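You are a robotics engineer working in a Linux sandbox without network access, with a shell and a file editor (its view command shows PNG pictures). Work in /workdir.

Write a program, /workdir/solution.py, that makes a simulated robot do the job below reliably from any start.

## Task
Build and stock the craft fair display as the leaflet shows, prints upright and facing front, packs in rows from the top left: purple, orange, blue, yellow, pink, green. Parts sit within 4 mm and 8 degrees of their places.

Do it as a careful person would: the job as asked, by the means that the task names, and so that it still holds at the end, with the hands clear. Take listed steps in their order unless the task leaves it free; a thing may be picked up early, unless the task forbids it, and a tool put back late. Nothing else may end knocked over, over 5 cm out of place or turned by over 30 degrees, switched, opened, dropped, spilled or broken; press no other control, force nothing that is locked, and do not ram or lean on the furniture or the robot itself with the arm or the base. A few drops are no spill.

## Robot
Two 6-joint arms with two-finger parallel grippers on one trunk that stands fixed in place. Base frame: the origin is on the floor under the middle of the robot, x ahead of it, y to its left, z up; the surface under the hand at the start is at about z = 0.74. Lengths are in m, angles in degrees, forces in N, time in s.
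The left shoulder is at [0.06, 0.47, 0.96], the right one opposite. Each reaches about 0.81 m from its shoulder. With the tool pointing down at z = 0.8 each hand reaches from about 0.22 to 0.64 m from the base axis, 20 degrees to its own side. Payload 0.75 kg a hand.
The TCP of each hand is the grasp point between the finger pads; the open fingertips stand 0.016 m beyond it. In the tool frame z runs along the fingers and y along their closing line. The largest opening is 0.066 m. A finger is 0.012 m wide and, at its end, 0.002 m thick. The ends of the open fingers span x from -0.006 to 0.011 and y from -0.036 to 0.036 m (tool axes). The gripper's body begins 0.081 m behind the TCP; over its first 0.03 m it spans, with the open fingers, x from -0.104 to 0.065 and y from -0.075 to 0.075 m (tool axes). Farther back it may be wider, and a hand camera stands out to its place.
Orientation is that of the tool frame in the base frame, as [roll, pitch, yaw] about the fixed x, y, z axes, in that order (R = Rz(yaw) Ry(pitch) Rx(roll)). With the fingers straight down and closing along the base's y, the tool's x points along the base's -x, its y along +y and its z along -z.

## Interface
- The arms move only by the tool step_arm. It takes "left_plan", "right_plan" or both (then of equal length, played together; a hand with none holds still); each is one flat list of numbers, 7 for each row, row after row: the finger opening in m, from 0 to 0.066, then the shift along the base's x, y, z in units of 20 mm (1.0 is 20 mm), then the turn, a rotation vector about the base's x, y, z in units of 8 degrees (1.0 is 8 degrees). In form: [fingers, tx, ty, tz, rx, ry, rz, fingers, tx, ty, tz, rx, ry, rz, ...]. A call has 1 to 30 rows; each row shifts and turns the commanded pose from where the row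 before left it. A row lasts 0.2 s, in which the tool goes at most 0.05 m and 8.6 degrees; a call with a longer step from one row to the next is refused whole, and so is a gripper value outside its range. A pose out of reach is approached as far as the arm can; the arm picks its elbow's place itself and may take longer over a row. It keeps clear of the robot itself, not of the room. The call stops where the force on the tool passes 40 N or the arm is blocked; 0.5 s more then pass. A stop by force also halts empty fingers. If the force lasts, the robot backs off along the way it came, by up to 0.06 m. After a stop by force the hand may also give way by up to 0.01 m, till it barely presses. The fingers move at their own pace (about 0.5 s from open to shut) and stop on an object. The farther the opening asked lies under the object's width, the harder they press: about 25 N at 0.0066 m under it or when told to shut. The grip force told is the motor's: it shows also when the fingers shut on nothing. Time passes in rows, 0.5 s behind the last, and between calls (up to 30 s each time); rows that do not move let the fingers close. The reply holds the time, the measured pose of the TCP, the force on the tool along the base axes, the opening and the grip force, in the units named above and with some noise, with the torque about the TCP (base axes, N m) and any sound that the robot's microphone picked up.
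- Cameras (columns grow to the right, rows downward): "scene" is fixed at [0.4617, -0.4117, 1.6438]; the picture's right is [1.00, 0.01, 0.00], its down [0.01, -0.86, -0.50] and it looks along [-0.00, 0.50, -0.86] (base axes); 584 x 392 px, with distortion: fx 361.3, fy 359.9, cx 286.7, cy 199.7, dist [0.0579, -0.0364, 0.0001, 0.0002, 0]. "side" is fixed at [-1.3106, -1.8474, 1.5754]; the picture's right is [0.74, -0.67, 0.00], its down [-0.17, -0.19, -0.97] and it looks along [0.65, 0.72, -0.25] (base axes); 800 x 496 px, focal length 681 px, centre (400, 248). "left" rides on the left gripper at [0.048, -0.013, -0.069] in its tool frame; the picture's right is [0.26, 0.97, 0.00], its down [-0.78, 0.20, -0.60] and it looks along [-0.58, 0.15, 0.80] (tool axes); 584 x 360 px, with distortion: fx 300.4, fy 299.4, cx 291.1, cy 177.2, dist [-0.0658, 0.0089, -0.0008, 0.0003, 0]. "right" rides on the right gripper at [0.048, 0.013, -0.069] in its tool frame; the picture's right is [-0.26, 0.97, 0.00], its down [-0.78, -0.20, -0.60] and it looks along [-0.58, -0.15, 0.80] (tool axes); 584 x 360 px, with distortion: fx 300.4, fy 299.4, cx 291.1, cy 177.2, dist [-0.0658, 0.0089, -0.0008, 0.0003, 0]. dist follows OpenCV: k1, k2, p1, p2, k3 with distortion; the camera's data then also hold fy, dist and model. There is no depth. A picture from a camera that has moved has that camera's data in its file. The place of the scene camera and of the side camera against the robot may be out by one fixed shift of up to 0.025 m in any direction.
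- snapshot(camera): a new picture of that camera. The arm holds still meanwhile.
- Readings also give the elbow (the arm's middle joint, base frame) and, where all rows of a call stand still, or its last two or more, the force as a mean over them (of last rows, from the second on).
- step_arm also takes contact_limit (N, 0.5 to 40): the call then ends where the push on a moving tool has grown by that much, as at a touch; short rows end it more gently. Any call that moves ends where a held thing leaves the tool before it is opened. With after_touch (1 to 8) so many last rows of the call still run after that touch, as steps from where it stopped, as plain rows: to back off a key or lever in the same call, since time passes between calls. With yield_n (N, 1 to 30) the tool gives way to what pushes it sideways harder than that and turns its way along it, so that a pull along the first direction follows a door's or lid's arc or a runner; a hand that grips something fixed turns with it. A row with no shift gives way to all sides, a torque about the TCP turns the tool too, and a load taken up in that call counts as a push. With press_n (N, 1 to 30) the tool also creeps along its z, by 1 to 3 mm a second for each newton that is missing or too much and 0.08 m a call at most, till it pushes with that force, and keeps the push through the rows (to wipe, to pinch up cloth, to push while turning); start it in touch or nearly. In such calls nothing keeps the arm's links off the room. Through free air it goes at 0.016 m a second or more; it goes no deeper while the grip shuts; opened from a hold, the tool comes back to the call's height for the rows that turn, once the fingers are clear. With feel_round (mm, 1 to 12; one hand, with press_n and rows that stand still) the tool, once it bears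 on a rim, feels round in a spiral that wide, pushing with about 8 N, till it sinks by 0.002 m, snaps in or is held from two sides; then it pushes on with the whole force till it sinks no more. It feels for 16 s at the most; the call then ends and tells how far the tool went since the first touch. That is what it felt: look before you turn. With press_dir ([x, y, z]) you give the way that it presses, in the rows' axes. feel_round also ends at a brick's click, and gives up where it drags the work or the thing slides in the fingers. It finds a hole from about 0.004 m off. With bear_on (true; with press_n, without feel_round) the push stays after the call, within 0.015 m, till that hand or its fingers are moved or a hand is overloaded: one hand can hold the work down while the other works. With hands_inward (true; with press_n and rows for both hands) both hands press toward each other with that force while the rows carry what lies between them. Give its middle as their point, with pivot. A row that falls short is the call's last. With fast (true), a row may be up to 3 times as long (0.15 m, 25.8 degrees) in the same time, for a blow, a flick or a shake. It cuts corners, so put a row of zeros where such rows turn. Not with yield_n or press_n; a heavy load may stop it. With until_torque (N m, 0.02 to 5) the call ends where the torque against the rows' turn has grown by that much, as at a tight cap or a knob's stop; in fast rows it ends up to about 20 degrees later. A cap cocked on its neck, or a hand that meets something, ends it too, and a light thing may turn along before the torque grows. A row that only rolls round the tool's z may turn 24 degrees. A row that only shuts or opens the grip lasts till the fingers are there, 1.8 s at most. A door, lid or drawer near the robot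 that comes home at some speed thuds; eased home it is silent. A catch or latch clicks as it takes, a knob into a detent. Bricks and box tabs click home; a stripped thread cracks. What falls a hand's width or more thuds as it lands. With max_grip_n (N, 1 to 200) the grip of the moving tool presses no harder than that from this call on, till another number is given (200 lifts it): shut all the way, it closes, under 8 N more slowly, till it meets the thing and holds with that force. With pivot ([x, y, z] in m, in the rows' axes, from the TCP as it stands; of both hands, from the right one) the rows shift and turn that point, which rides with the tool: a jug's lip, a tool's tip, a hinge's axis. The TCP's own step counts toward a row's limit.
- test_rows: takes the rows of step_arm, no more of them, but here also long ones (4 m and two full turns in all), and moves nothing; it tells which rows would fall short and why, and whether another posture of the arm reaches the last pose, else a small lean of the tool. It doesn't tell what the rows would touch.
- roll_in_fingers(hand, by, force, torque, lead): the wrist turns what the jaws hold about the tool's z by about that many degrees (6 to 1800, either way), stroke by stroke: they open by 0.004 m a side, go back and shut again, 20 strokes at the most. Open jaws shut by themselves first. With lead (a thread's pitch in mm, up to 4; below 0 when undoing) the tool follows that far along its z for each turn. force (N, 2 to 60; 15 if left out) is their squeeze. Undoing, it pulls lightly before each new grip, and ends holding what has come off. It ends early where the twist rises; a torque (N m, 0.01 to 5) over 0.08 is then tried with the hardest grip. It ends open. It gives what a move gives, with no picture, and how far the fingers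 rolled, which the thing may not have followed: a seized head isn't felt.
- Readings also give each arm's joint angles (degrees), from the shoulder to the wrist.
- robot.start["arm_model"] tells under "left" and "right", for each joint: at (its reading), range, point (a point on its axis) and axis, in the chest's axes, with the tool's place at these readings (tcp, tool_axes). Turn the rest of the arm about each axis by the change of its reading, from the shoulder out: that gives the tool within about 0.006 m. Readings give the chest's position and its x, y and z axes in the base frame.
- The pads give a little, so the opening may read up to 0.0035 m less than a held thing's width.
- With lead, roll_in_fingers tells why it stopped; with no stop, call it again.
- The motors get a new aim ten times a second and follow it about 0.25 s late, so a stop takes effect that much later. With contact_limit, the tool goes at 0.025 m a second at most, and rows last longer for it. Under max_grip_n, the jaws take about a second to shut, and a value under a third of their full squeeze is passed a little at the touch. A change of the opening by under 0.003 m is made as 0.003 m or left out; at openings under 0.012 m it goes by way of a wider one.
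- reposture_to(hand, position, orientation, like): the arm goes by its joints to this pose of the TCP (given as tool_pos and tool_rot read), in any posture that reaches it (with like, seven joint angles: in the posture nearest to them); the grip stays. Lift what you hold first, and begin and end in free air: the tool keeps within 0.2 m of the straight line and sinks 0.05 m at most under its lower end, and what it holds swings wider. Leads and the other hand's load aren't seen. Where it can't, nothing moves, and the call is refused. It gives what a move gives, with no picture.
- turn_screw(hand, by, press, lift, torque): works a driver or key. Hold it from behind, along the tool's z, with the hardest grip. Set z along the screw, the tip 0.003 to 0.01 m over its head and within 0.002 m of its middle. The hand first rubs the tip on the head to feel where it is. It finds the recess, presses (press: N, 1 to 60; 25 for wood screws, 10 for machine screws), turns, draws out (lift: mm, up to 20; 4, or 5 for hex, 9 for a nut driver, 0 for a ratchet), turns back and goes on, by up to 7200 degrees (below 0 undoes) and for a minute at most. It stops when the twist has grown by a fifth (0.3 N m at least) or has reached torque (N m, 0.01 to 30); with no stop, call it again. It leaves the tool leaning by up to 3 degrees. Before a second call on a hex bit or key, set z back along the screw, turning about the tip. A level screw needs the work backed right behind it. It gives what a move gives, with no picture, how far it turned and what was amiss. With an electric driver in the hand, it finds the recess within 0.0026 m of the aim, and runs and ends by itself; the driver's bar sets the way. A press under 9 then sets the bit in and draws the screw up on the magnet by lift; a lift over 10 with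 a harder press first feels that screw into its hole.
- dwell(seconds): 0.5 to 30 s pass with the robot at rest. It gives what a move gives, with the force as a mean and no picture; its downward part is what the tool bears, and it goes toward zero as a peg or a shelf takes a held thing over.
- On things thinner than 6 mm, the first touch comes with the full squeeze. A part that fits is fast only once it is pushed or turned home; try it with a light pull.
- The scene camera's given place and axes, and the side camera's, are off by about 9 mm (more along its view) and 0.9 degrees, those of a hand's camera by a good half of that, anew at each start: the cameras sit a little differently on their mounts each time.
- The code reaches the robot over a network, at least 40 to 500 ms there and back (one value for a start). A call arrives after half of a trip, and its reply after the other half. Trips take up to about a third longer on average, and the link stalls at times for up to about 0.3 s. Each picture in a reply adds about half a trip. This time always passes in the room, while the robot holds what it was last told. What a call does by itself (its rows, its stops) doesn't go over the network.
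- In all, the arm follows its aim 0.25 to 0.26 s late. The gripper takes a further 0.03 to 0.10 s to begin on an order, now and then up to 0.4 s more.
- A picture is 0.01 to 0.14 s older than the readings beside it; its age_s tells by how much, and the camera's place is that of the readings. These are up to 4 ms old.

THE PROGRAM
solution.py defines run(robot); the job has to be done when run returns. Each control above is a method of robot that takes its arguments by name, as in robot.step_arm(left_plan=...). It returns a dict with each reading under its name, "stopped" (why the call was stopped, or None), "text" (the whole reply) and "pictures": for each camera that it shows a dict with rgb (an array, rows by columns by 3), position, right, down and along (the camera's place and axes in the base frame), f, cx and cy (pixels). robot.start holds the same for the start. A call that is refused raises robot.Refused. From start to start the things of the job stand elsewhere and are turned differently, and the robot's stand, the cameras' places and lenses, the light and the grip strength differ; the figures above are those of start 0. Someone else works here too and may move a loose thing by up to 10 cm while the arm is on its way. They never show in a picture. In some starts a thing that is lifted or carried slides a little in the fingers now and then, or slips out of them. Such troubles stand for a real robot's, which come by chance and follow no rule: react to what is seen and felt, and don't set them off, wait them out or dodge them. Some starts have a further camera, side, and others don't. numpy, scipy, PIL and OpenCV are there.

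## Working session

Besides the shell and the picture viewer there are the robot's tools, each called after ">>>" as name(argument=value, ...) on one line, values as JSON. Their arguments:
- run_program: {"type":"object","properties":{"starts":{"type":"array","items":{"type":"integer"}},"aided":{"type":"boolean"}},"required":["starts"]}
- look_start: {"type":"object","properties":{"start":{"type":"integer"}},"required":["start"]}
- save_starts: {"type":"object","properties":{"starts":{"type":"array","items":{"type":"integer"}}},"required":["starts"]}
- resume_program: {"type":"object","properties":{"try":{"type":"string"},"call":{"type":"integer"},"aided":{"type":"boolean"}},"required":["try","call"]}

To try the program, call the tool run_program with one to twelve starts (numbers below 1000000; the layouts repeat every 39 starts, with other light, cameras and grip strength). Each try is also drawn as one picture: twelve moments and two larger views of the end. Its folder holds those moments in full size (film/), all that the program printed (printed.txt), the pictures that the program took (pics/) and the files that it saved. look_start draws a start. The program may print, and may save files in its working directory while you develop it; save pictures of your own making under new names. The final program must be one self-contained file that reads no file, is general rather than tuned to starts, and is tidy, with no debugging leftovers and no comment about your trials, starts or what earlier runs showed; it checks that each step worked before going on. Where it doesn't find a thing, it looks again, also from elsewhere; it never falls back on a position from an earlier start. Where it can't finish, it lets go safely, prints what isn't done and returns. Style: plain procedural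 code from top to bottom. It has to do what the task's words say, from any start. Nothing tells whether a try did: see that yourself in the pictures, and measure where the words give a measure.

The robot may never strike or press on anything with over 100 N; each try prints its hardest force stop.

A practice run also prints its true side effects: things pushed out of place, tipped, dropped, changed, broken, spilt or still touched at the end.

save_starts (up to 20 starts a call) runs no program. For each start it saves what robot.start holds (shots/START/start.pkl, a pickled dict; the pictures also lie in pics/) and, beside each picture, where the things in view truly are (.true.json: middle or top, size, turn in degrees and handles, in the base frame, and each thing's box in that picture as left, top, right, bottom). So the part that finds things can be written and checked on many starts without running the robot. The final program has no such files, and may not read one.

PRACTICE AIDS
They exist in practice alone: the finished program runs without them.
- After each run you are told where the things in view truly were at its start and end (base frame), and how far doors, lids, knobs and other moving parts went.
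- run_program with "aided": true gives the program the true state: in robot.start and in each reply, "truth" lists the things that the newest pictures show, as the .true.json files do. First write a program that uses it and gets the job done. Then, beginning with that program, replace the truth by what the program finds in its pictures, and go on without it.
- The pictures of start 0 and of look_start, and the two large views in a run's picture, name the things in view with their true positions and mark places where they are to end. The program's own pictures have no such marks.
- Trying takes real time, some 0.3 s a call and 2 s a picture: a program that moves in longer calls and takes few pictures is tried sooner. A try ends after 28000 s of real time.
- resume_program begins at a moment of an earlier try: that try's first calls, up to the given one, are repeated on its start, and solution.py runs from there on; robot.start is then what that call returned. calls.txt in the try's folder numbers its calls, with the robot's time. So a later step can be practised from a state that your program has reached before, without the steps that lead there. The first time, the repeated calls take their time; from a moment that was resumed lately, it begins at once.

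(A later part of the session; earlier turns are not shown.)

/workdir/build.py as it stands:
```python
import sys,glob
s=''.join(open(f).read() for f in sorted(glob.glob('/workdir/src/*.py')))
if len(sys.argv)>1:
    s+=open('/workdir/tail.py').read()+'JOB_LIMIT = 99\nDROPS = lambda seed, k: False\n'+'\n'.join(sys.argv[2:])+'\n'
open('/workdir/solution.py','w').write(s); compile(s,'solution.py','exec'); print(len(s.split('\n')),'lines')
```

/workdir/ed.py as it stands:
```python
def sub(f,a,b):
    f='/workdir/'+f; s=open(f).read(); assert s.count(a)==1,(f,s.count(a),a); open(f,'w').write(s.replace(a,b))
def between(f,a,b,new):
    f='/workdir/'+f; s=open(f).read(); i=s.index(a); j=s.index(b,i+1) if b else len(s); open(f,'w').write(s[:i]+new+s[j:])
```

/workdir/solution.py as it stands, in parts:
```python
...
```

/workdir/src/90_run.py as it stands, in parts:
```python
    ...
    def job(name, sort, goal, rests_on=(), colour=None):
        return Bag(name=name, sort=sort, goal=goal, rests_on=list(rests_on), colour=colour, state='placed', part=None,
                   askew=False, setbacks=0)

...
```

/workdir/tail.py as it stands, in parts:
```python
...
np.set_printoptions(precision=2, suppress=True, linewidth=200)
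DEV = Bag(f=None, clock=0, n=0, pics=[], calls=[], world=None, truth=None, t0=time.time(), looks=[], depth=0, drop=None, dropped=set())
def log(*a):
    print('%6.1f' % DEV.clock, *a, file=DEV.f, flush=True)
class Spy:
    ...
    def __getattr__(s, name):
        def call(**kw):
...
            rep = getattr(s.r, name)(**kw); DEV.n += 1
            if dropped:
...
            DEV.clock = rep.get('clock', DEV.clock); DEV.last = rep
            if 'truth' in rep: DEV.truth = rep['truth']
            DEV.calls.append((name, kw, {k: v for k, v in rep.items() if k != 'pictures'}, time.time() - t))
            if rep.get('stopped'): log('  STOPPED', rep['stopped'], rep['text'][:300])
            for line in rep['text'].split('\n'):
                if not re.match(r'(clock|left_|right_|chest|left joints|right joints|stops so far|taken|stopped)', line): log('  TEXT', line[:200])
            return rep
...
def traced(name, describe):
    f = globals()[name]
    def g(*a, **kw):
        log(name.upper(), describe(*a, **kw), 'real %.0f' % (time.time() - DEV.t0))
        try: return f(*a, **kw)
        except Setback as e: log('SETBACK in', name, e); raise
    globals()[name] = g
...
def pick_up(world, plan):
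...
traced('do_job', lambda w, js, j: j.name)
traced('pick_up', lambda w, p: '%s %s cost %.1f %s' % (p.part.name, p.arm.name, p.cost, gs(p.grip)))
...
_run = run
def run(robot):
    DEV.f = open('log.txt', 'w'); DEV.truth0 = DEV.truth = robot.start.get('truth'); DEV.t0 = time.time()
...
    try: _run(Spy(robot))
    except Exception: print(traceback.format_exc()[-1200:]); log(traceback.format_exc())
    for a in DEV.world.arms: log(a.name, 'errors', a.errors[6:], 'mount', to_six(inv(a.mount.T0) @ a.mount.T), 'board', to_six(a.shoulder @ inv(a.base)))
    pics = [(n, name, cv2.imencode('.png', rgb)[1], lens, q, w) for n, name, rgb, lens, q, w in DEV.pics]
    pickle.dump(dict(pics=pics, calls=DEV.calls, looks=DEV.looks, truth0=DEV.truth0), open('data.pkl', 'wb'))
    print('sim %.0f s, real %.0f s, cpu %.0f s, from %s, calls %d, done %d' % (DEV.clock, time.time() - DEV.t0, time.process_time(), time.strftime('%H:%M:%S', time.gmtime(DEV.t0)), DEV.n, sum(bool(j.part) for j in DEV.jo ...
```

```bash
cd /workdir && python - <<'EOF'
exec(open('ed.py').read())
sub('tail.py','''            t = time.time(); rep = getattr(s.r, name)(**kw); DEV.n += 1
''','''            t = time.time(); dropped = False
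            if name == 'step_arm' and DEV.drop and DEV.drop[0] + '_plan' in kw:
                key = DEV.drop[0] + '_plan'; n = len(kw[key]) // 7
                if n > DEV.drop[1] + 1:
                    kw = {k: np.reshape(v, (-1, 7))[:DEV.drop[1] + 2].copy() for k, v in kw.items()}
                    kw[key][-2:, 0] = min(0.066, DEV.drop[2] / 1000 + 0.016)
                    kw = {k: [float(x) for x in np.vstack([v, [[0 if k == key else v[-1, 0]] + [0] * 6] * 0, [[v[-1, 0]] + [0] * 6] * 3, [[0 if k == key else v[-1, 0]] + [0] * 6] * 2][0::1] if False else [v, [[v[-1, 0]] + [0] * 6] * 3]).ravel()] for k, v in kw.items()} if False else {k: [float(x) for x in np.vstack([v, [[v[-1, 0]] + [0] * 6] * 3]).ravel()] for k, v in kw.items()}
                    DEV.drop, dropped = None, key
                else: DEV.drop[1] = max(DEV.drop[1] - n, 2)
            rep = getattr(s.r, name)(**kw); DEV.n += 1
            if dropped:
                rep = s.r.step_arm(**{dropped: [0.0] * 21}); rep['stopped'] = 'DEV DROP'
''')
s=open('tail.py').read()
i=s.index("                    kw = {k: [float(x) for x in np.vstack([v, [[0 if"); j=s.index('\n',i)
s=s[:i]+"                    kw = {k: [float(x) for x in np.vstack([v, [[v[-1, 0]] + [0] * 6] * 3]).ravel()] for k, v in kw.items()}"+s[j:]
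s=s.replace("looks=[], depth=0)","looks=[], depth=0, drop=None, dropped=set())")
s=s.replace("traced('do_job'","""_pick_up = pick_up
def pick_up(world, plan):
    _pick_up(world, plan); job = next(j for j in DEV.jobs if not j.part)
    if DROPS(DEV.seed, DEV.jobs.index(job)) and job.name not in DEV.dropped and plan.part.sort == job.sort:
        DEV.dropped.add(job.name); DEV.drop = [plan.arm.name, int(DEV.rng.integers(3, 15)), plan.arm.width]; log('WILL DROP', plan.part.name, DEV.drop)
traced('do_job'""")
s=s.replace("DEV.t0 = time.time()\n    try:","DEV.t0 = time.time()\n    DEV.seed = int(abs(sum(robot.start['left_tool_pos']) + 7 * sum(robot.start['right_tool_pos'])) * 1e4); DEV.rng = np.random.default_rng(DEV.seed)\n    try:")
s=s.replace("    _run(Spy","    _run(Spy")
open('tail.py','w').write(s)
sub('build.py',"'JOB_LIMIT = 99\\n'","'JOB_LIMIT = 99\\nDROPS = lambda seed, k: False\\n'")
EOF
sed -n 8,32p tail.py | cut -c1-200; python build.py dev 'JOB_LIMIT=4' 'DROPS=lambda seed,k: k in (0,1,2+seed%2)' 'MOST_SETBACKS=5'
```

```text
    print('%6.1f' % DEV.clock, *a, file=DEV.f, flush=True)
class Spy:
    def __init__(s, r): s.r, s.start, s.Refused = r, r.start, r.Refused
    def __getattr__(s, name):
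        def call(**kw):
            t = time.time(); dropped = False
            if name == 'step_arm' and DEV.drop and DEV.drop[0] + '_plan' in kw:
                key = DEV.drop[0] + '_plan'; n = len(kw[key]) // 7
                if n > DEV.drop[1] + 1:
                    kw = {k: np.reshape(v, (-1, 7))[:DEV.drop[1] + 2].copy() for k, v in kw.items()}
                    kw[key][-2:, 0] = min(0.066, DEV.drop[2] / 1000 + 0.016)
                    kw = {k: [float(x) for x in np.vstack([v, [[v[-1, 0]] + [0] * 6] * 3]).ravel()] for k, v in kw.items()}
                    DEV.drop, dropped = None, key
                else: DEV.drop[1] = max(DEV.drop[1] - n, 2)
            rep = getattr(s.r, name)(**kw); DEV.n += 1
            if dropped:
                rep = s.r.step_arm(**{dropped: [0.0] * 21}); rep['stopped'] = 'DEV DROP'
            DEV.clock = rep.get('clock', DEV.clock); DEV.last = rep
            if 'truth' in rep: DEV.truth = rep['truth']
            DEV.calls.append((name, kw, {k: v for k, v in rep.items() if k != 'pictures'}, time.time() - t))
            if rep.get('stopped'): log('  STOPPED', rep['stopped'], rep['text'][:300])
            for line in rep['text'].split('\n'):
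                if not re.match(r'(clock|left_|right_|chest|left joints|right joints|stops so far|taken|stopped)', line): log('  TEXT', line[:200])
            return rep
        return call
2373 lines
```

>>> run_program(starts=[18,19,22,30,31,35,37,40,42,44,47,49], aided=true)

```text
start 18: the program ran to its end; ended at 35 s after 19 calls; force stops 0; side effects: none; picture: runs/018_start18/film.png
truly, at the start (base frame, m): stepped side middle [0.511, -0.149, 0.831], turned -90.0 degrees; stepped side middle [0.511, -0.197, 0.831], turned -90.0 degrees; slotted shelf middle [0.38, 0.37, 0.759], turned -88.0 degrees; slotted shelf middle [0.437, 0.424, 0.759], turned -96.0 degrees; slotted shelf middle [0.325, 0.406, 0.759], turned -90.0 degrees; navy sign middle [0.58, 0.366, 0.782], turned -90.0 degrees; pink sticker pack middle [0.57, -0.259, 0.781], turned -90.0 degrees; green sticker pack middle [0.38, -0.337, 0.781], turned -90.0 degrees; blue sticker pack middle [0.57, -0.337, 0.781], turned -90.0 degrees; yellow sticker pack middle [0.475, -0.259, 0.781], turned -90.0 degrees; purple sticker pack middle [0.38, -0.259, 0.781], turned -90.0 degrees; orange sticker pack middle [0.475, -0.337, 0.781], turned -90.0 degrees; price tag middle [0.365, 0.186, 0.78], turned -90.0 degrees; purple tester spray middle [0.325, -0.315, 0.799], turned 44.0 degrees; display board middle [0.465, 0.056, 0.752], turned -90.0 degrees; display base middle [0.495, 0.056, 0.755], turned -90.0 degrees
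truly, at the end (base frame, m): stepped side middle [0.511, -0.149, 0.831], turned -90.0 degrees; stepped side middle [0.511, -0.197, 0.831], turned -90.0 degrees; slotted shelf middle [0.38, 0.37, 0.759], turned -88.0 degrees; slotted shelf middle [0.437, 0.424, 0.759], turned -96.0 degrees; slotted shelf middle [0.325, 0.406, 0.759], turned -90.0 degrees; navy sign middle [0.58, 0.366, 0.782], turned -90.0 degrees; pink sticker pack middle [0.57, -0.259, 0.781], turned -90.0 degrees; green sticker pack middle [0.38, -0.337, 0.781], turned -90.0 degrees; blue sticker pack middle [0.57, -0.337, 0.781], turned -90.0 degrees; yellow sticker pack middle [0.475, -0.259, 0.781], turned -90.0 degrees; purple sticker pack middle [0.38, -0.259, 0.781], turned -90.0 degrees; orange sticker pack middle [0.475, -0.337, 0.781], turned -90.0 degrees; price tag middle [0.365, 0.186, 0.78], turned -90.0 degrees; purple tester spray middle [0.325, -0.315, 0.799], turned 44.0 degrees; display board middle [0.465, 0.056, 0.752], turned -90.0 degrees; display base middle [0.495, 0.056, 0.755], turned -90.0 degrees
(world, jobs)
    ~~~~~^^^^^^^^^^^^^
  File "solution.py", line 2223, in build
    do_job(world, jobs, job)
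    ~~~~~~^^^^^^^^^^^^^^^^^^
  File "solution.py", line 2327, in g
    try: return f(*a, **kw)
                ~^^^^^^^^^^
  File "solution.py", line 2105, in do_job
    elif job.setbacks < 3 and clear_the_way(world, jobs, job):
                              ~~~~~~~~~~~~~^^^^^^^^^^^^^^^^^^
  File "solution.py", line 2086, in clear_the_way
    if part.state == 'loose' and not part.home and part.sort != job.sort and in_the_way(world, jobs, part):
                                                                             ~~~~~~~~~~^^^^^^^^^^^^^^^^^^^
  File "solution.py", line 2061, in in_the_way
    return room[0] < 20 or ease(world, part, pose, surroundings_at(world, jobs, part)) > ease(world, part, pose, standing(world, part)) + 12
                                                   ~~~~~~~~~~~~~~~^^^^^^^^^^^^^^^^^^^
  File "solution.py", line 2047, in surroundings_at
    earlier = jobs[:max(k for k, job in enumerate(jobs) if job.sort == part.sort)]
                    ~~~^^^^^^^^^^^^^^^^^^^^^^^^^^^^^^^^^^^^^^^^^^^^^^^^^^^^^^^^^^
ValueError: max() iterable argument is empty

sim 33 s, real 245 s, cpu 42 s, from 03:30:32, calls 19, done 0

start 19: the program ran to its end; ended at 41 s after 20 calls; force stops 0; side effects: none; picture: runs/018_start19/film.png
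truly, at the start (base frame, m): stepped side middle [0.511, -0.099, 0.831], turned -90.0 degrees; stepped side middle [0.511, -0.147, 0.831], turned -90.0 degrees; slotted shelf middle [0.364, 0.474, 0.759], turned 100.0 degrees; slotted shelf middle [0.434, 0.466, 0.759], turned 88.0 degrees; slotted shelf middle [0.49, 0.416, 0.759], turned -92.0 degrees; navy sign middle [0.58, 0.416, 0.782], turned -90.0 degrees; pink sticker pack middle [0.57, -0.209, 0.781], turned -90.0 degrees; green sticker pack middle [0.38, -0.287, 0.781], turned -90.0 degrees; blue sticker pack middle [0.57, -0.287, 0.781], turned -90.0 degrees; yellow sticker pack middle [0.475, -0.209, 0.781], turned -90.0 degrees; purple sticker pack middle [0.38, -0.209, 0.781], turned -90.0 degrees; orange sticker pack middle [0.475, -0.287, 0.781], turned -90.0 degrees; price tag middle [0.365, 0.236, 0.78], turned -90.0 degrees; purple tester spray middle [0.338, 0.063, 0.799], turned -65.0 degrees; display board middle [0.465, 0.106, 0.752], turned -90.0 degrees; display base middle [0.495, 0.106, 0.755], turned -90.0 degrees
truly, at the end (base frame, m): stepped side middle [0.511, -0.099, 0.831], turned -90.0 degrees; stepped side middle [0.511, -0.147, 0.831], turned -90.0 degrees; slotted shelf middle [0.364, 0.474, 0.759], turned 100.0 degrees; slotted shelf middle [0.434, 0.466, 0.759], turned 88.0 degrees; slotted shelf middle [0.49, 0.416, 0.759], turned -92.0 degrees; navy sign middle [0.58, 0.416, 0.782], turned -90.0 degrees; pink sticker pack middle [0.57, -0.209, 0.781], turned -90.0 degrees; green sticker pack middle [0.38, -0.287, 0.781], turned -90.0 degrees; blue sticker pack middle [0.57, -0.287, 0.781], turned -90.0 degrees; yellow sticker pack middle [0.475, -0.209, 0.781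], turned -90.0 degrees; purple sticker pack middle [0.38, -0.209, 0.781], turned -90.0 degrees; orange sticker pack middle [0.475, -0.287, 0.781], turned -90.0 degrees; price tag middle [0.365, 0.236, 0.78], turned -90.0 degrees; purple tester spray middle [0.338, 0.063, 0.799], turned -65.0 degrees; display base middle [0.495, 0.106, 0.755], turned -90.0 degrees; display board middle [0.465, 0.106, 0.752], turned -90.0 degrees
(world, jobs)
    ~~~~~^^^^^^^^^^^^^
  File "solution.py", line 2223, in build
    do_job(world, jobs, job)
    ~~~~~~^^^^^^^^^^^^^^^^^^
  File "solution.py", line 2327, in g
    try: return f(*a, **kw)
                ~^^^^^^^^^^
  File "solution.py", line 2105, in do_job
    elif job.setbacks < 3 and clear_the_way(world, jobs, job):
                              ~~~~~~~~~~~~~^^^^^^^^^^^^^^^^^^
  File "solution.py", line 2086, in clear_the_way
    if part.state == 'loose' and not part.home and part.sort != job.sort and in_the_way(world, jobs, part):
                                                                             ~~~~~~~~~~^^^^^^^^^^^^^^^^^^^
  File "solution.py", line 2061, in in_the_way
    return room[0] < 20 or ease(world, part, pose, surroundings_at(world, jobs, part)) > ease(world, part, pose, standing(world, part)) + 12
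                                                   ~~~~~~~~~~~~~~~^^^^^^^^^^^^^^^^^^^
  File "solution.py", line 2047, in surroundings_at
    earlier = jobs[:max(k for k, job in enumerate(jobs) if job.sort == part.sort)]
                    ~~~^^^^^^^^^^^^^^^^^^^^^^^^^^^^^^^^^^^^^^^^^^^^^^^^^^^^^^^^^^
ValueError: max() iterable argument is empty

sim 40 s, real 234 s, cpu 43 s, from 03:31:01, calls 20, done 0

start 22: the program ran to its end; ended at 29 s after 19 calls; force stops 0; side effects: none; picture: runs/018_start22/film.png
truly, at the start (base frame, m): stepped side middle [0.511, -0.149, 0.831], turned -90.0 degrees; stepped side middle [0.511, -0.197, 0.831], turned -90.0 degrees; slotted shelf middle [0.358, 0.418, 0.759], turned 77.0 degrees; slotted shelf middle [0.435, 0.368, 0.759], turned -90.0 degrees; slotted shelf middle [0.49, 0.366, 0.759], turned -92.0 degrees; navy sign middle [0.58, 0.366, 0.782], turned -90.0 degrees; pink sticker pack middle [0.57, -0.259, 0.781], turned -90.0 degrees; green sticker pack middle [0.38, -0.337, 0.781], turned -90.0 degrees; blue sticker pack middle [0.57, -0.337, 0.781], turned -90.0 degrees; yellow sticker pack middle [0.475, -0.259, 0.781], turned -90.0 degrees; purple sticker pack middle [0.38, -0.259, 0.781], turned -90.0 degrees; orange sticker pack middle [0.475, -0.337, 0.781], turned -90.0 degrees; price tag middle [0.365, 0.186, 0.78], turned -90.0 degrees; purple tester spray middle [0.314, -0.25, 0.799], turned 75.0 degrees; display board middle [0.465, 0.056, 0.752], turned -90.0 degrees; display base middle [0.495, 0.056, 0.755], turned -90.0 degrees
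truly, at the end (base frame, m): stepped side middle [0.511, -0.149, 0.831], turned -90.0 degrees; stepped side middle [0.511, -0.197, 0.831], turned -90.0 degrees; slotted shelf middle [0.358, 0.418, 0.759], turned 77.0 degrees; slotted shelf middle [0.435, 0.368, 0.759], turned -90.0 degrees; slotted shelf middle [0.49, 0.366, 0.759], turned -92.0 degrees; navy sign middle [0.58, 0.366, 0.782], turned -90.0 degrees; pink sticker pack middle [0.57, -0.259, 0.781], turned -90.0 degrees; green sticker pack middle [0.38, -0.337, 0.781], turned -90.0 degrees; blue sticker pack middle [0.57, -0.337, 0.781], turned -90.0 degrees; yellow sticker pack middle [0.475, -0.259, 0.781], turned -90.0 degrees; purple sticker pack middle [0.38, -0.259, 0.781], turned -90.0 degrees; orange sticker pack middle [0.475, -0.337, 0.781], turned -90.0 degrees; price tag middle [0.365, 0.186, 0.78], turned -90.0 degrees; purple tester spray middle [0.314, -0.25, 0.799], turned 75.0 degrees; display base middle [0.495, 0.056, 0.755], turned -90.0 degrees; display board middle [0.465, 0.056, 0.752], turned -90.0 degrees
(world, jobs)
    ~~~~~^^^^^^^^^^^^^
  File "solution.py", line 2223, in build
    do_job(world, jobs, job)
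    ~~~~~~^^^^^^^^^^^^^^^^^^
  File "solution.py", line 2327, in g
    try: return f(*a, **kw)
                ~^^^^^^^^^^
  File "solution.py", line 2105, in do_job
    elif job.setbacks < 3 and clear_the_way(world, jobs, job):
                              ~~~~~~~~~~~~~^^^^^^^^^^^^^^^^^^
  File "solution.py", line 2086, in clear_the_way
    if part.state == 'loose' and not part.home and part.sort != job.sort and in_the_way(world, jobs, part):
                                                                             ~~~~~~~~~~^^^^^^^^^^^^^^^^^^^
  File "solution.py", line 2061, in in_the_way
    return room[0] < 20 or ease(world, part, pose, surroundings_at(world, jobs, part)) > ease(world, part, pose, standing(world, part)) + 12
                                                   ~~~~~~~~~~~~~~~^^^^^^^^^^^^^^^^^^^
  File "solution.py", line 2047, in surroundings_at
    earlier = jobs[:max(k for k, job in enumerate(jobs) if job.sort == part.sort)]
                    ~~~^^^^^^^^^^^^^^^^^^^^^^^^^^^^^^^^^^^^^^^^^^^^^^^^^^^^^^^^^^
ValueError: max() iterable argument is empty

sim 28 s, real 244 s, cpu 44 s, from 03:30:37, calls 19, done 0

start 30: the program ran to its end; ended at 28 s after 19 calls; force stops 0; side effects: none; picture: runs/018_start30/film.png
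truly, at the start (base frame, m): stepped side middle [0.511, -0.149, 0.831], turned -90.0 degrees; stepped side middle [0.511, -0.197, 0.831], turned -90.0 degrees; slotted shelf middle [0.493, 0.35, 0.759], turned -98.0 degrees; slotted shelf middle [0.435, 0.368, 0.759], turned -90.0 degrees; slotted shelf middle [0.326, 0.2, 0.759], turned 89.0 degrees; navy sign middle [0.58, 0.366, 0.782], turned -90.0 degrees; pink sticker pack middle [0.57, -0.259, 0.781], turned -90.0 degrees; green sticker pack middle [0.38, -0.337, 0.781], turned -90.0 degrees; blue sticker pack middle [0.57, -0.337, 0.781], turned -90.0 degrees; yellow sticker pack middle [0.475, -0.259, 0.781], turned -90.0 degrees; purple sticker pack middle [0.38, -0.259, 0.781], turned -90.0 degrees; orange sticker pack middle [0.475, -0.337, 0.781], turned -90.0 degrees; price tag middle [0.365, 0.186, 0.78], turned -90.0 degrees; purple tester spray middle [0.327, -0.068, 0.799], turned 20.0 degrees; display base middle [0.495, 0.056, 0.755], turned -90.0 degrees; display board middle [0.465, 0.056, 0.752], turned -90.0 degrees
truly, at the end (base frame, m): stepped side middle [0.511, -0.149, 0.831], turned -90.0 degrees; stepped side middle [0.511, -0.197, 0.831], turned -90.0 degrees; slotted shelf middle [0.493, 0.35, 0.759], turned -98.0 degrees; slotted shelf middle [0.435, 0.368, 0.759], turned -90.0 degrees; slotted shelf middle [0.326, 0.2, 0.759], turned 89.0 degrees; navy sign middle [0.58, 0.366, 0.782], turned -90.0 degrees; pink sticker pack middle [0.57, -0.259, 0.781], turned -90.0 degrees; green sticker pack middle [0.38, -0.337, 0.781], turned -90.0 degrees; blue sticker pack middle [0.57, -0.337, 0.781], turned -90.0 degrees; yellow sticker pack middle [0.475, -0.259, 0.781], turned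 -90.0 degrees; purple sticker pack middle [0.38, -0.259, 0.781], turned -90.0 degrees; orange sticker pack middle [0.475, -0.337, 0.781], turned -90.0 degrees; price tag middle [0.365, 0.186, 0.78], turned -90.0 degrees; purple tester spray middle [0.327, -0.068, 0.799], turned 20.0 degrees; blue mask filter middle [0.74, -0.72, 0.903], its own corners [[0.695, -0.664, 0.903], [0.705, -0.783, 0.903], [0.785, -0.776, 0.903], [0.775, -0.657, 0.903]], 100% lying open; folded blue t-shirt middle [0.83, -0.314, 0.771], turned -89.0 degrees
(world, jobs)
    ~~~~~^^^^^^^^^^^^^
  File "solution.py", line 2223, in build
    do_job(world, jobs, job)
    ~~~~~~^^^^^^^^^^^^^^^^^^
  File "solution.py", line 2327, in g
    try: return f(*a, **kw)
                ~^^^^^^^^^^
  File "solution.py", line 2105, in do_job
    elif job.setbacks < 3 and clear_the_way(world, jobs, job):
                              ~~~~~~~~~~~~~^^^^^^^^^^^^^^^^^^
  File "solution.py", line 2086, in clear_the_way
    if part.state == 'loose' and not part.home and part.sort != job.sort and in_the_way(world, jobs, part):
                                                                             ~~~~~~~~~~^^^^^^^^^^^^^^^^^^^
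  File "solution.py", line 2061, in in_the_way
    return room[0] < 20 or ease(world, part, pose, surroundings_at(world, jobs, part)) > ease(world, part, pose, standing(world, part)) + 12
                                                   ~~~~~~~~~~~~~~~^^^^^^^^^^^^^^^^^^^
  File "solution.py", line 2047, in surroundings_at
    earlier = jobs[:max(k for k, job in enumerate(jobs) if job.sort == part.sort)]
                    ~~~^^^^^^^^^^^^^^^^^^^^^^^^^^^^^^^^^^^^^^^^^^^^^^^^^^^^^^^^^^
ValueError: max() iterable argument is empty

sim 28 s, real 244 s, cpu 43 s, from 03:30:36, calls 19, done 0

start 31: the program ran to its end; ended at 25 s after 19 calls; force stops 0; side effects: none; picture: runs/018_start31/film.png
truly, at the start (base frame, m): stepped side middle [0.511, -0.149, 0.831], turned -90.0 degrees; stepped side middle [0.511, -0.197, 0.831], turned -90.0 degrees; slotted shelf middle [0.323, 0.371, 0.759], turned -121.0 degrees; slotted shelf middle [0.435, 0.368, 0.759], turned -90.0 degrees; slotted shelf middle [0.49, 0.366, 0.759], turned -92.0 degrees; navy sign middle [0.58, 0.366, 0.782], turned -90.0 degrees; pink sticker pack middle [0.57, -0.259, 0.781], turned -90.0 degrees; green sticker pack middle [0.38, -0.337, 0.781], turned -90.0 degrees; blue sticker pack middle [0.57, -0.337, 0.781], turned -90.0 degrees; yellow sticker pack middle [0.475, -0.259, 0.781], turned -90.0 degrees; purple sticker pack middle [0.38, -0.259, 0.781], turned -90.0 degrees; orange sticker pack middle [0.475, -0.337, 0.781], turned -90.0 degrees; price tag middle [0.365, 0.186, 0.78], turned -90.0 degrees; purple tester spray middle [0.398, -0.196, 0.799], turned 178.0 degrees; display board middle [0.465, 0.056, 0.752], turned -90.0 degrees; display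 base middle [0.495, 0.056, 0.755], turned -90.0 degrees
truly, at the end (base frame, m): stepped side middle [0.511, -0.149, 0.831], turned -90.0 degrees; stepped side middle [0.511, -0.197, 0.831], turned -90.0 degrees; slotted shelf middle [0.323, 0.371, 0.759], turned -121.0 degrees; slotted shelf middle [0.435, 0.368, 0.759], turned -90.0 degrees; slotted shelf middle [0.49, 0.366, 0.759], turned -92.0 degrees; navy sign middle [0.58, 0.366, 0.782], turned -90.0 degrees; pink sticker pack middle [0.57, -0.259, 0.781], turned -90.0 degrees; green sticker pack middle [0.38, -0.337, 0.781], turned -90.0 degrees; blue sticker pack middle [0.57, -0.337, 0.781], turned -90.0 degrees; yellow sticker pack middle [0.475, -0.259, 0.781], turned -90.0 degrees; purple sticker pack middle [0.38, -0.259, 0.781], turned -90.0 degrees; orange sticker pack middle [0.475, -0.337, 0.781], turned -90.0 degrees; price tag middle [0.365, 0.186, 0.78], turned -90.0 degrees; purple tester spray middle [0.398, -0.196, 0.799], turned 178.0 degrees; folded blue t-shirt middle [0.83, -0.314, 0.771], turned -89.0 degrees; folded pink t-shirt middle [0.84, -0.31, 0.75], turned -91.0 degrees
(world, jobs)
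    ~~~~~^^^^^^^^^^^^^
  File "solution.py", line 2223, in build
    do_job(world, jobs, job)
    ~~~~~~^^^^^^^^^^^^^^^^^^
  File "solution.py", line 2327, in g
    try: return f(*a, **kw)
                ~^^^^^^^^^^
  File "solution.py", line 2105, in do_job
    elif job.setbacks < 3 and clear_the_way(world, jobs, job):
                              ~~~~~~~~~~~~~^^^^^^^^^^^^^^^^^^
  File "solution.py", line 2086, in clear_the_way
    if part.state == 'loose' and not part.home and part.sort != job.sort and in_the_way(world, jobs, part):
                                                                             ~~~~~~~~~~^^^^^^^^^^^^^^^^^^^
  File "solution.py", line 2061, in in_the_way
    return room[0] < 20 or ease(world, part, pose, surroundings_at(world, jobs, part)) > ease(world, part, pose, standing(world, part)) + 12
                                                   ~~~~~~~~~~~~~~~^^^^^^^^^^^^^^^^^^^
  File "solution.py", line 2047, in surroundings_at
    earlier = jobs[:max(k for k, job in enumerate(jobs) if job.sort == part.sort)]
                    ~~~^^^^^^^^^^^^^^^^^^^^^^^^^^^^^^^^^^^^^^^^^^^^^^^^^^^^^^^^^^
ValueError: max() iterable argument is empty

sim 25 s, real 206 s, cpu 42 s, from 03:30:05, calls 19, done 0

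start 35: the program ran to its end; ended at 29 s after 18 calls; force stops 0; side effects: none; picture: runs/018_start35/film.png
truly, at the start (base frame, m): stepped side middle [0.511, -0.149, 0.831], turned -90.0 degrees; stepped side middle [0.511, -0.197, 0.831], turned -90.0 degrees; slotted shelf middle [0.368, 0.408, 0.759], turned 85.0 degrees; slotted shelf middle [0.435, 0.368, 0.759], turned -90.0 degrees; slotted shelf middle [0.482, 0.354, 0.759], turned 85.0 degrees; navy sign middle [0.58, 0.366, 0.782], turned -90.0 degrees; pink sticker pack middle [0.57, -0.259, 0.781], turned -90.0 degrees; green sticker pack middle [0.38, -0.337, 0.781], turned -90.0 degrees; blue sticker pack middle [0.57, -0.337, 0.781], turned -90.0 degrees; yellow sticker pack middle [0.475, -0.259, 0.781], turned -90.0 degrees; purple sticker pack middle [0.38, -0.259, 0.781], turned -90.0 degrees; orange sticker pack middle [0.475, -0.337, 0.781], turned -90.0 degrees; price tag middle [0.365, 0.186, 0.78], turned -90.0 degrees; purple tester spray middle [0.327, 0.054, 0.799], turned 60.0 degrees; display base middle [0.495, 0.056, 0.755], turned -90.0 degrees; display board middle [0.465, 0.056, 0.752], turned -90.0 degrees
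truly, at the end (base frame, m): stepped side middle [0.511, -0.149, 0.831], turned -90.0 degrees; stepped side middle [0.511, -0.197, 0.831], turned -90.0 degrees; slotted shelf middle [0.368, 0.408, 0.759], turned 85.0 degrees; slotted shelf middle [0.435, 0.368, 0.759], turned -90.0 degrees; slotted shelf middle [0.482, 0.354, 0.759], turned 85.0 degrees; navy sign middle [0.58, 0.366, 0.782], turned -90.0 degrees; pink sticker pack middle [0.57, -0.259, 0.781], turned -90.0 degrees; green sticker pack middle [0.38, -0.337, 0.781], turned -90.0 degrees; blue sticker pack middle [0.57, -0.337, 0.781], turned -90.0 degrees; yellow sticker pack middle [0.475, -0.259, 0.781], turned -90.0 degrees; purple sticker pack middle [0.38, -0.259, 0.781], turned -90.0 degrees; orange sticker pack middle [0.475, -0.337, 0.781], turned -90.0 degrees; price tag middle [0.365, 0.186, 0.78], turned -90.0 degrees; purple tester spray middle [0.327, 0.054, 0.799], turned 60.0 degrees; display base middle [0.495, 0.056, 0.755], turned -90.0 degrees; display board middle [0.465, 0.056, 0.752], turned -90.0 degrees
(world, jobs)
    ~~~~~^^^^^^^^^^^^^
  File "solution.py", line 2223, in build
    do_job(world, jobs, job)
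    ~~~~~~^^^^^^^^^^^^^^^^^^
  File "solution.py", line 2327, in g
    try: return f(*a, **kw)
                ~^^^^^^^^^^
  File "solution.py", line 2105, in do_job
    elif job.setbacks < 3 and clear_the_way(world, jobs, job):
                              ~~~~~~~~~~~~~^^^^^^^^^^^^^^^^^^
  File "solution.py", line 2086, in clear_the_way
    if part.state == 'loose' and not part.home and part.sort != job.sort and in_the_way(world, jobs, part):
                                                                             ~~~~~~~~~~^^^^^^^^^^^^^^^^^^^
  File "solution.py", line 2061, in in_the_way
    return room[0] < 20 or ease(world, part, pose, surroundings_at(world, jobs, part)) > ease(world, part, pose, standing(world, part)) + 12
                                                   ~~~~~~~~~~~~~~~^^^^^^^^^^^^^^^^^^^
  File "solution.py", line 2047, in surroundings_at
    earlier = jobs[:max(k for k, job in enumerate(jobs) if job.sort == part.sort)]
                    ~~~^^^^^^^^^^^^^^^^^^^^^^^^^^^^^^^^^^^^^^^^^^^^^^^^^^^^^^^^^^
ValueError: max() iterable argument is empty

sim 28 s, real 224 s, cpu 41 s, from 03:31:08, calls 18, done 0

start 37: the program ran to its end; ended at 24 s after 19 calls; force stops 0; side effects: none; picture: runs/018_start37/film.png
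truly, at the start (base frame, m): stepped side middle [0.511, -0.149, 0.831], turned -90.0 degrees; stepped side middle [0.511, -0.197, 0.831], turned -90.0 degrees; slotted shelf middle [0.316, 0.427, 0.759], turned -99.0 degrees; slotted shelf middle [0.443, 0.422, 0.759], turned 91.0 degrees; slotted shelf middle [0.521, 0.359, 0.759], turned 82.0 degrees; navy sign middle [0.58, 0.366, 0.782], turned -90.0 degrees; pink sticker pack middle [0.57, -0.259, 0.781], turned -90.0 degrees; green sticker pack middle [0.38, -0.337, 0.781], turned -90.0 degrees; blue sticker pack middle [0.57, -0.337, 0.781], turned -90.0 degrees; yellow sticker pack middle [0.475, -0.259, 0.781], turned -90.0 degrees; purple sticker pack middle [0.38, -0.259, 0.781], turned -90.0 degrees; orange sticker pack middle [0.475, -0.337, 0.781], turned -90.0 degrees; price tag middle [0.365, 0.186, 0.78], turned -90.0 degrees; purple tester spray middle [0.38, 0.013, 0.799], turned 98.0 degrees; display board middle [0.465, 0.056, 0.752], turned -90.0 degrees; display base middle [0.495, 0.056, 0.755], turned -90.0 degrees
truly, at the end (base frame, m): stepped side middle [0.511, -0.149, 0.831], turned -90.0 degrees; stepped side middle [0.511, -0.197, 0.831], turned -90.0 degrees; slotted shelf middle [0.316, 0.427, 0.759], turned -99.0 degrees; slotted shelf middle [0.443, 0.422, 0.759], turned 91.0 degrees; slotted shelf middle [0.521, 0.359, 0.759], turned 82.0 degrees; navy sign middle [0.58, 0.366, 0.782], turned -90.0 degrees; pink sticker pack middle [0.57, -0.259, 0.781], turned -90.0 degrees; green sticker pack middle [0.38, -0.337, 0.781], turned -90.0 degrees; blue sticker pack middle [0.57, -0.337, 0.781], turned -90.0 degrees; yellow sticker pack middle [0.475, -0.259, 0.781],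 turned -90.0 degrees; purple sticker pack middle [0.38, -0.259, 0.781], turned -90.0 degrees; orange sticker pack middle [0.475, -0.337, 0.781], turned -90.0 degrees; price tag middle [0.365, 0.186, 0.78], turned -90.0 degrees; purple tester spray middle [0.38, 0.013, 0.799], turned 98.0 degrees; folded blue t-shirt middle [0.83, -0.314, 0.771], turned -89.0 degrees; blue mask filter middle [0.74, -0.72, 0.903], its own corners [[0.695, -0.664, 0.903], [0.705, -0.783, 0.903], [0.785, -0.776, 0.903], [0.775, -0.657, 0.903]], 100% lying open
(world, jobs)
    ~~~~~^^^^^^^^^^^^^
  File "solution.py", line 2223, in build
    do_job(world, jobs, job)
    ~~~~~~^^^^^^^^^^^^^^^^^^
  File "solution.py", line 2327, in g
    try: return f(*a, **kw)
                ~^^^^^^^^^^
  File "solution.py", line 2105, in do_job
    elif job.setbacks < 3 and clear_the_way(world, jobs, job):
                              ~~~~~~~~~~~~~^^^^^^^^^^^^^^^^^^
  File "solution.py", line 2086, in clear_the_way
    if part.state == 'loose' and not part.home and part.sort != job.sort and in_the_way(world, jobs, part):
                                                                             ~~~~~~~~~~^^^^^^^^^^^^^^^^^^^
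  File "solution.py", line 2061, in in_the_way
    return room[0] < 20 or ease(world, part, pose, surroundings_at(world, jobs, part)) > ease(world, part, pose, standing(world, part)) + 12
                                                   ~~~~~~~~~~~~~~~^^^^^^^^^^^^^^^^^^^
  File "solution.py", line 2047, in surroundings_at
    earlier = jobs[:max(k for k, job in enumerate(jobs) if job.sort == part.sort)]
                    ~~~^^^^^^^^^^^^^^^^^^^^^^^^^^^^^^^^^^^^^^^^^^^^^^^^^^^^^^^^^^
ValueError: max() iterable argument is empty

sim 24 s, real 243 s, cpu 44 s, from 03:30:35, calls 19, done 0

start 40: the program ran to its end; ended at 38 s after 19 calls; force stops 0; side effects: none; picture: runs/018_start40/film.png
truly, at the start (base frame, m): stepped side middle [0.511, -0.149, 0.831], turned -90.0 degrees; stepped side middle [0.511, -0.197, 0.831], turned -90.0 degrees; slotted shelf middle [0.38, 0.37, 0.759], turned -88.0 degrees; slotted shelf middle [0.435, 0.368, 0.759], turned -90.0 degrees; slotted shelf middle [0.49, 0.366, 0.759], turned -92.0 degrees; navy sign middle [0.58, 0.366, 0.782], turned -90.0 degrees; pink sticker pack middle [0.57, -0.259, 0.781], turned -90.0 degrees; green sticker pack middle [0.38, -0.337, 0.781], turned -90.0 degrees; blue sticker pack middle [0.57, -0.337, 0.781], turned -90.0 degrees; yellow sticker pack middle [0.475, -0.259, 0.781], turned -90.0 degrees; purple sticker pack middle [0.38, -0.259, 0.781], turned -90.0 degrees; orange sticker pack middle [0.475, -0.337, 0.781], turned -90.0 degrees; price tag middle [0.365, 0.186, 0.78], turned -90.0 degrees; purple tester spray middle [0.344, -0.214, 0.799], turned 93.0 degrees; display base middle [0.495, 0.056, 0.755], turned -90.0 degrees; display board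 middle [0.465, 0.056, 0.752], turned -90.0 degrees
truly, at the end (base frame, m): stepped side middle [0.511, -0.149, 0.831], turned -90.0 degrees; stepped side middle [0.511, -0.197, 0.831], turned -90.0 degrees; slotted shelf middle [0.38, 0.37, 0.759], turned -88.0 degrees; slotted shelf middle [0.435, 0.368, 0.759], turned -90.0 degrees; slotted shelf middle [0.49, 0.366, 0.759], turned -92.0 degrees; navy sign middle [0.58, 0.366, 0.782], turned -90.0 degrees; pink sticker pack middle [0.57, -0.259, 0.781], turned -90.0 degrees; green sticker pack middle [0.38, -0.337, 0.781], turned -90.0 degrees; blue sticker pack middle [0.57, -0.337, 0.781], turned -90.0 degrees; yellow sticker pack middle [0.475, -0.259, 0.781], turned -90.0 degrees; purple sticker pack middle [0.38, -0.259, 0.781], turned -90.0 degrees; orange sticker pack middle [0.475, -0.337, 0.781], turned -90.0 degrees; price tag middle [0.365, 0.186, 0.78], turned -90.0 degrees; purple tester spray middle [0.344, -0.214, 0.799], turned 93.0 degrees; display board middle [0.465, 0.056, 0.752], turned -90.0 degrees; display base middle [0.495, 0.056, 0.755], turned -90.0 degrees
(world, jobs)
    ~~~~~^^^^^^^^^^^^^
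  File "solution.py", line 2223, in build
    do_job(world, jobs, job)
    ~~~~~~^^^^^^^^^^^^^^^^^^
  File "solution.py", line 2327, in g
    try: return f(*a, **kw)
                ~^^^^^^^^^^
  File "solution.py", line 2105, in do_job
    elif job.setbacks < 3 and clear_the_way(world, jobs, job):
                              ~~~~~~~~~~~~~^^^^^^^^^^^^^^^^^^
  File "solution.py", line 2086, in clear_the_way
    if part.state == 'loose' and not part.home and part.sort != job.sort and in_the_way(world, jobs, part):
                                                                             ~~~~~~~~~~^^^^^^^^^^^^^^^^^^^
  File "solution.py", line 2061, in in_the_way
    return room[0] < 20 or ease(world, part, pose, surroundings_at(world, jobs, part)) > ease(world, part, pose, standing(world, part)) + 12
                                                   ~~~~~~~~~~~~~~~^^^^^^^^^^^^^^^^^^^
  File "solution.py", line 2047, in surroundings_at
    earlier = jobs[:max(k for k, job in enumerate(jobs) if job.sort == part.sort)]
                    ~~~^^^^^^^^^^^^^^^^^^^^^^^^^^^^^^^^^^^^^^^^^^^^^^^^^^^^^^^^^^
ValueError: max() iterable argument is empty

sim 36 s, real 229 s, cpu 43 s, from 03:31:07, calls 19, done 0

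start 42: the program ran to its end; ended at 31 s after 20 calls; force stops 0; side effects: none; picture: runs/018_start42/film.png
truly, at the start (base frame, m): stepped side middle [0.511, -0.149, 0.831], turned -90.0 degrees; stepped side middle [0.511, -0.197, 0.831], turned -90.0 degrees; slotted shelf middle [0.341, 0.382, 0.759], turned 113.0 degrees; slotted shelf middle [0.435, 0.368, 0.759], turned -90.0 degrees; slotted shelf middle [0.49, 0.366, 0.759], turned -92.0 degrees; navy sign middle [0.58, 0.366, 0.782], turned -90.0 degrees; pink sticker pack middle [0.57, -0.259, 0.781], turned -90.0 degrees; green sticker pack middle [0.38, -0.337, 0.781], turned -90.0 degrees; blue sticker pack middle [0.57, -0.337, 0.781], turned -90.0 degrees; yellow sticker pack middle [0.475, -0.259, 0.781], turned -90.0 degrees; purple sticker pack middle [0.38, -0.259, 0.781], turned -90.0 degrees; orange sticker pack middle [0.475, -0.337, 0.781], turned -90.0 degrees; price tag middle [0.365, 0.186, 0.78], turned -90.0 degrees; purple tester spray middle [0.317, -0.085, 0.799], turned -83.0 degrees; display board middle [0.465, 0.056, 0.752], turned -90.0 degrees; display base middle [0.495, 0.056, 0.755], turned -90.0 degrees
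truly, at the end (base frame, m): stepped side middle [0.511, -0.149, 0.831], turned -90.0 degrees; stepped side middle [0.511, -0.197, 0.831], turned -90.0 degrees; slotted shelf middle [0.341, 0.382, 0.759], turned 113.0 degrees; slotted shelf middle [0.435, 0.368, 0.759], turned -90.0 degrees; slotted shelf middle [0.49, 0.366, 0.759], turned -92.0 degrees; navy sign middle [0.58, 0.366, 0.782], turned -90.0 degrees; pink sticker pack middle [0.57, -0.259, 0.781], turned -90.0 degrees; green sticker pack middle [0.38, -0.337, 0.781], turned -90.0 degrees; blue sticker pack middle [0.57, -0.337, 0.781], turned -90.0 degrees; yellow sticker pack middle [0.475, -0.259, 0.781], turned -90.0 degrees; purple sticker pack middle [0.38, -0.259, 0.781], turned -90.0 degrees; orange sticker pack middle [0.475, -0.337, 0.781], turned -90.0 degrees; price tag middle [0.365, 0.186, 0.78], turned -90.0 degrees; purple tester spray middle [0.317, -0.085, 0.799], turned -83.0 degrees; display board middle [0.465, 0.056, 0.752], turned -90.0 degrees; display base middle [0.495, 0.056, 0.755], turned -90.0 degrees
(world, jobs)
    ~~~~~^^^^^^^^^^^^^
  File "solution.py", line 2223, in build
    do_job(world, jobs, job)
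    ~~~~~~^^^^^^^^^^^^^^^^^^
  File "solution.py", line 2327, in g
    try: return f(*a, **kw)
                ~^^^^^^^^^^
  File "solution.py", line 2105, in do_job
    elif job.setbacks < 3 and clear_the_way(world, jobs, job):
                              ~~~~~~~~~~~~~^^^^^^^^^^^^^^^^^^
  File "solution.py", line 2086, in clear_the_way
    if part.state == 'loose' and not part.home and part.sort != job.sort and in_the_way(world, jobs, part):
                                                                             ~~~~~~~~~~^^^^^^^^^^^^^^^^^^^
  File "solution.py", line 2061, in in_the_way
    return room[0] < 20 or ease(world, part, pose, surroundings_at(world, jobs, part)) > ease(world, part, pose, standing(world, part)) + 12
                                                   ~~~~~~~~~~~~~~~^^^^^^^^^^^^^^^^^^^
  File "solution.py", line 2047, in surroundings_at
    earlier = jobs[:max(k for k, job in enumerate(jobs) if job.sort == part.sort)]
                    ~~~^^^^^^^^^^^^^^^^^^^^^^^^^^^^^^^^^^^^^^^^^^^^^^^^^^^^^^^^^^
ValueError: max() iterable argument is empty

sim 31 s, real 228 s, cpu 42 s, from 03:31:07, calls 20, done 0

start 44: the program ran to its end; ended at 36 s after 21 calls; force stops 0; side effects: none; picture: runs/018_start44/film.png
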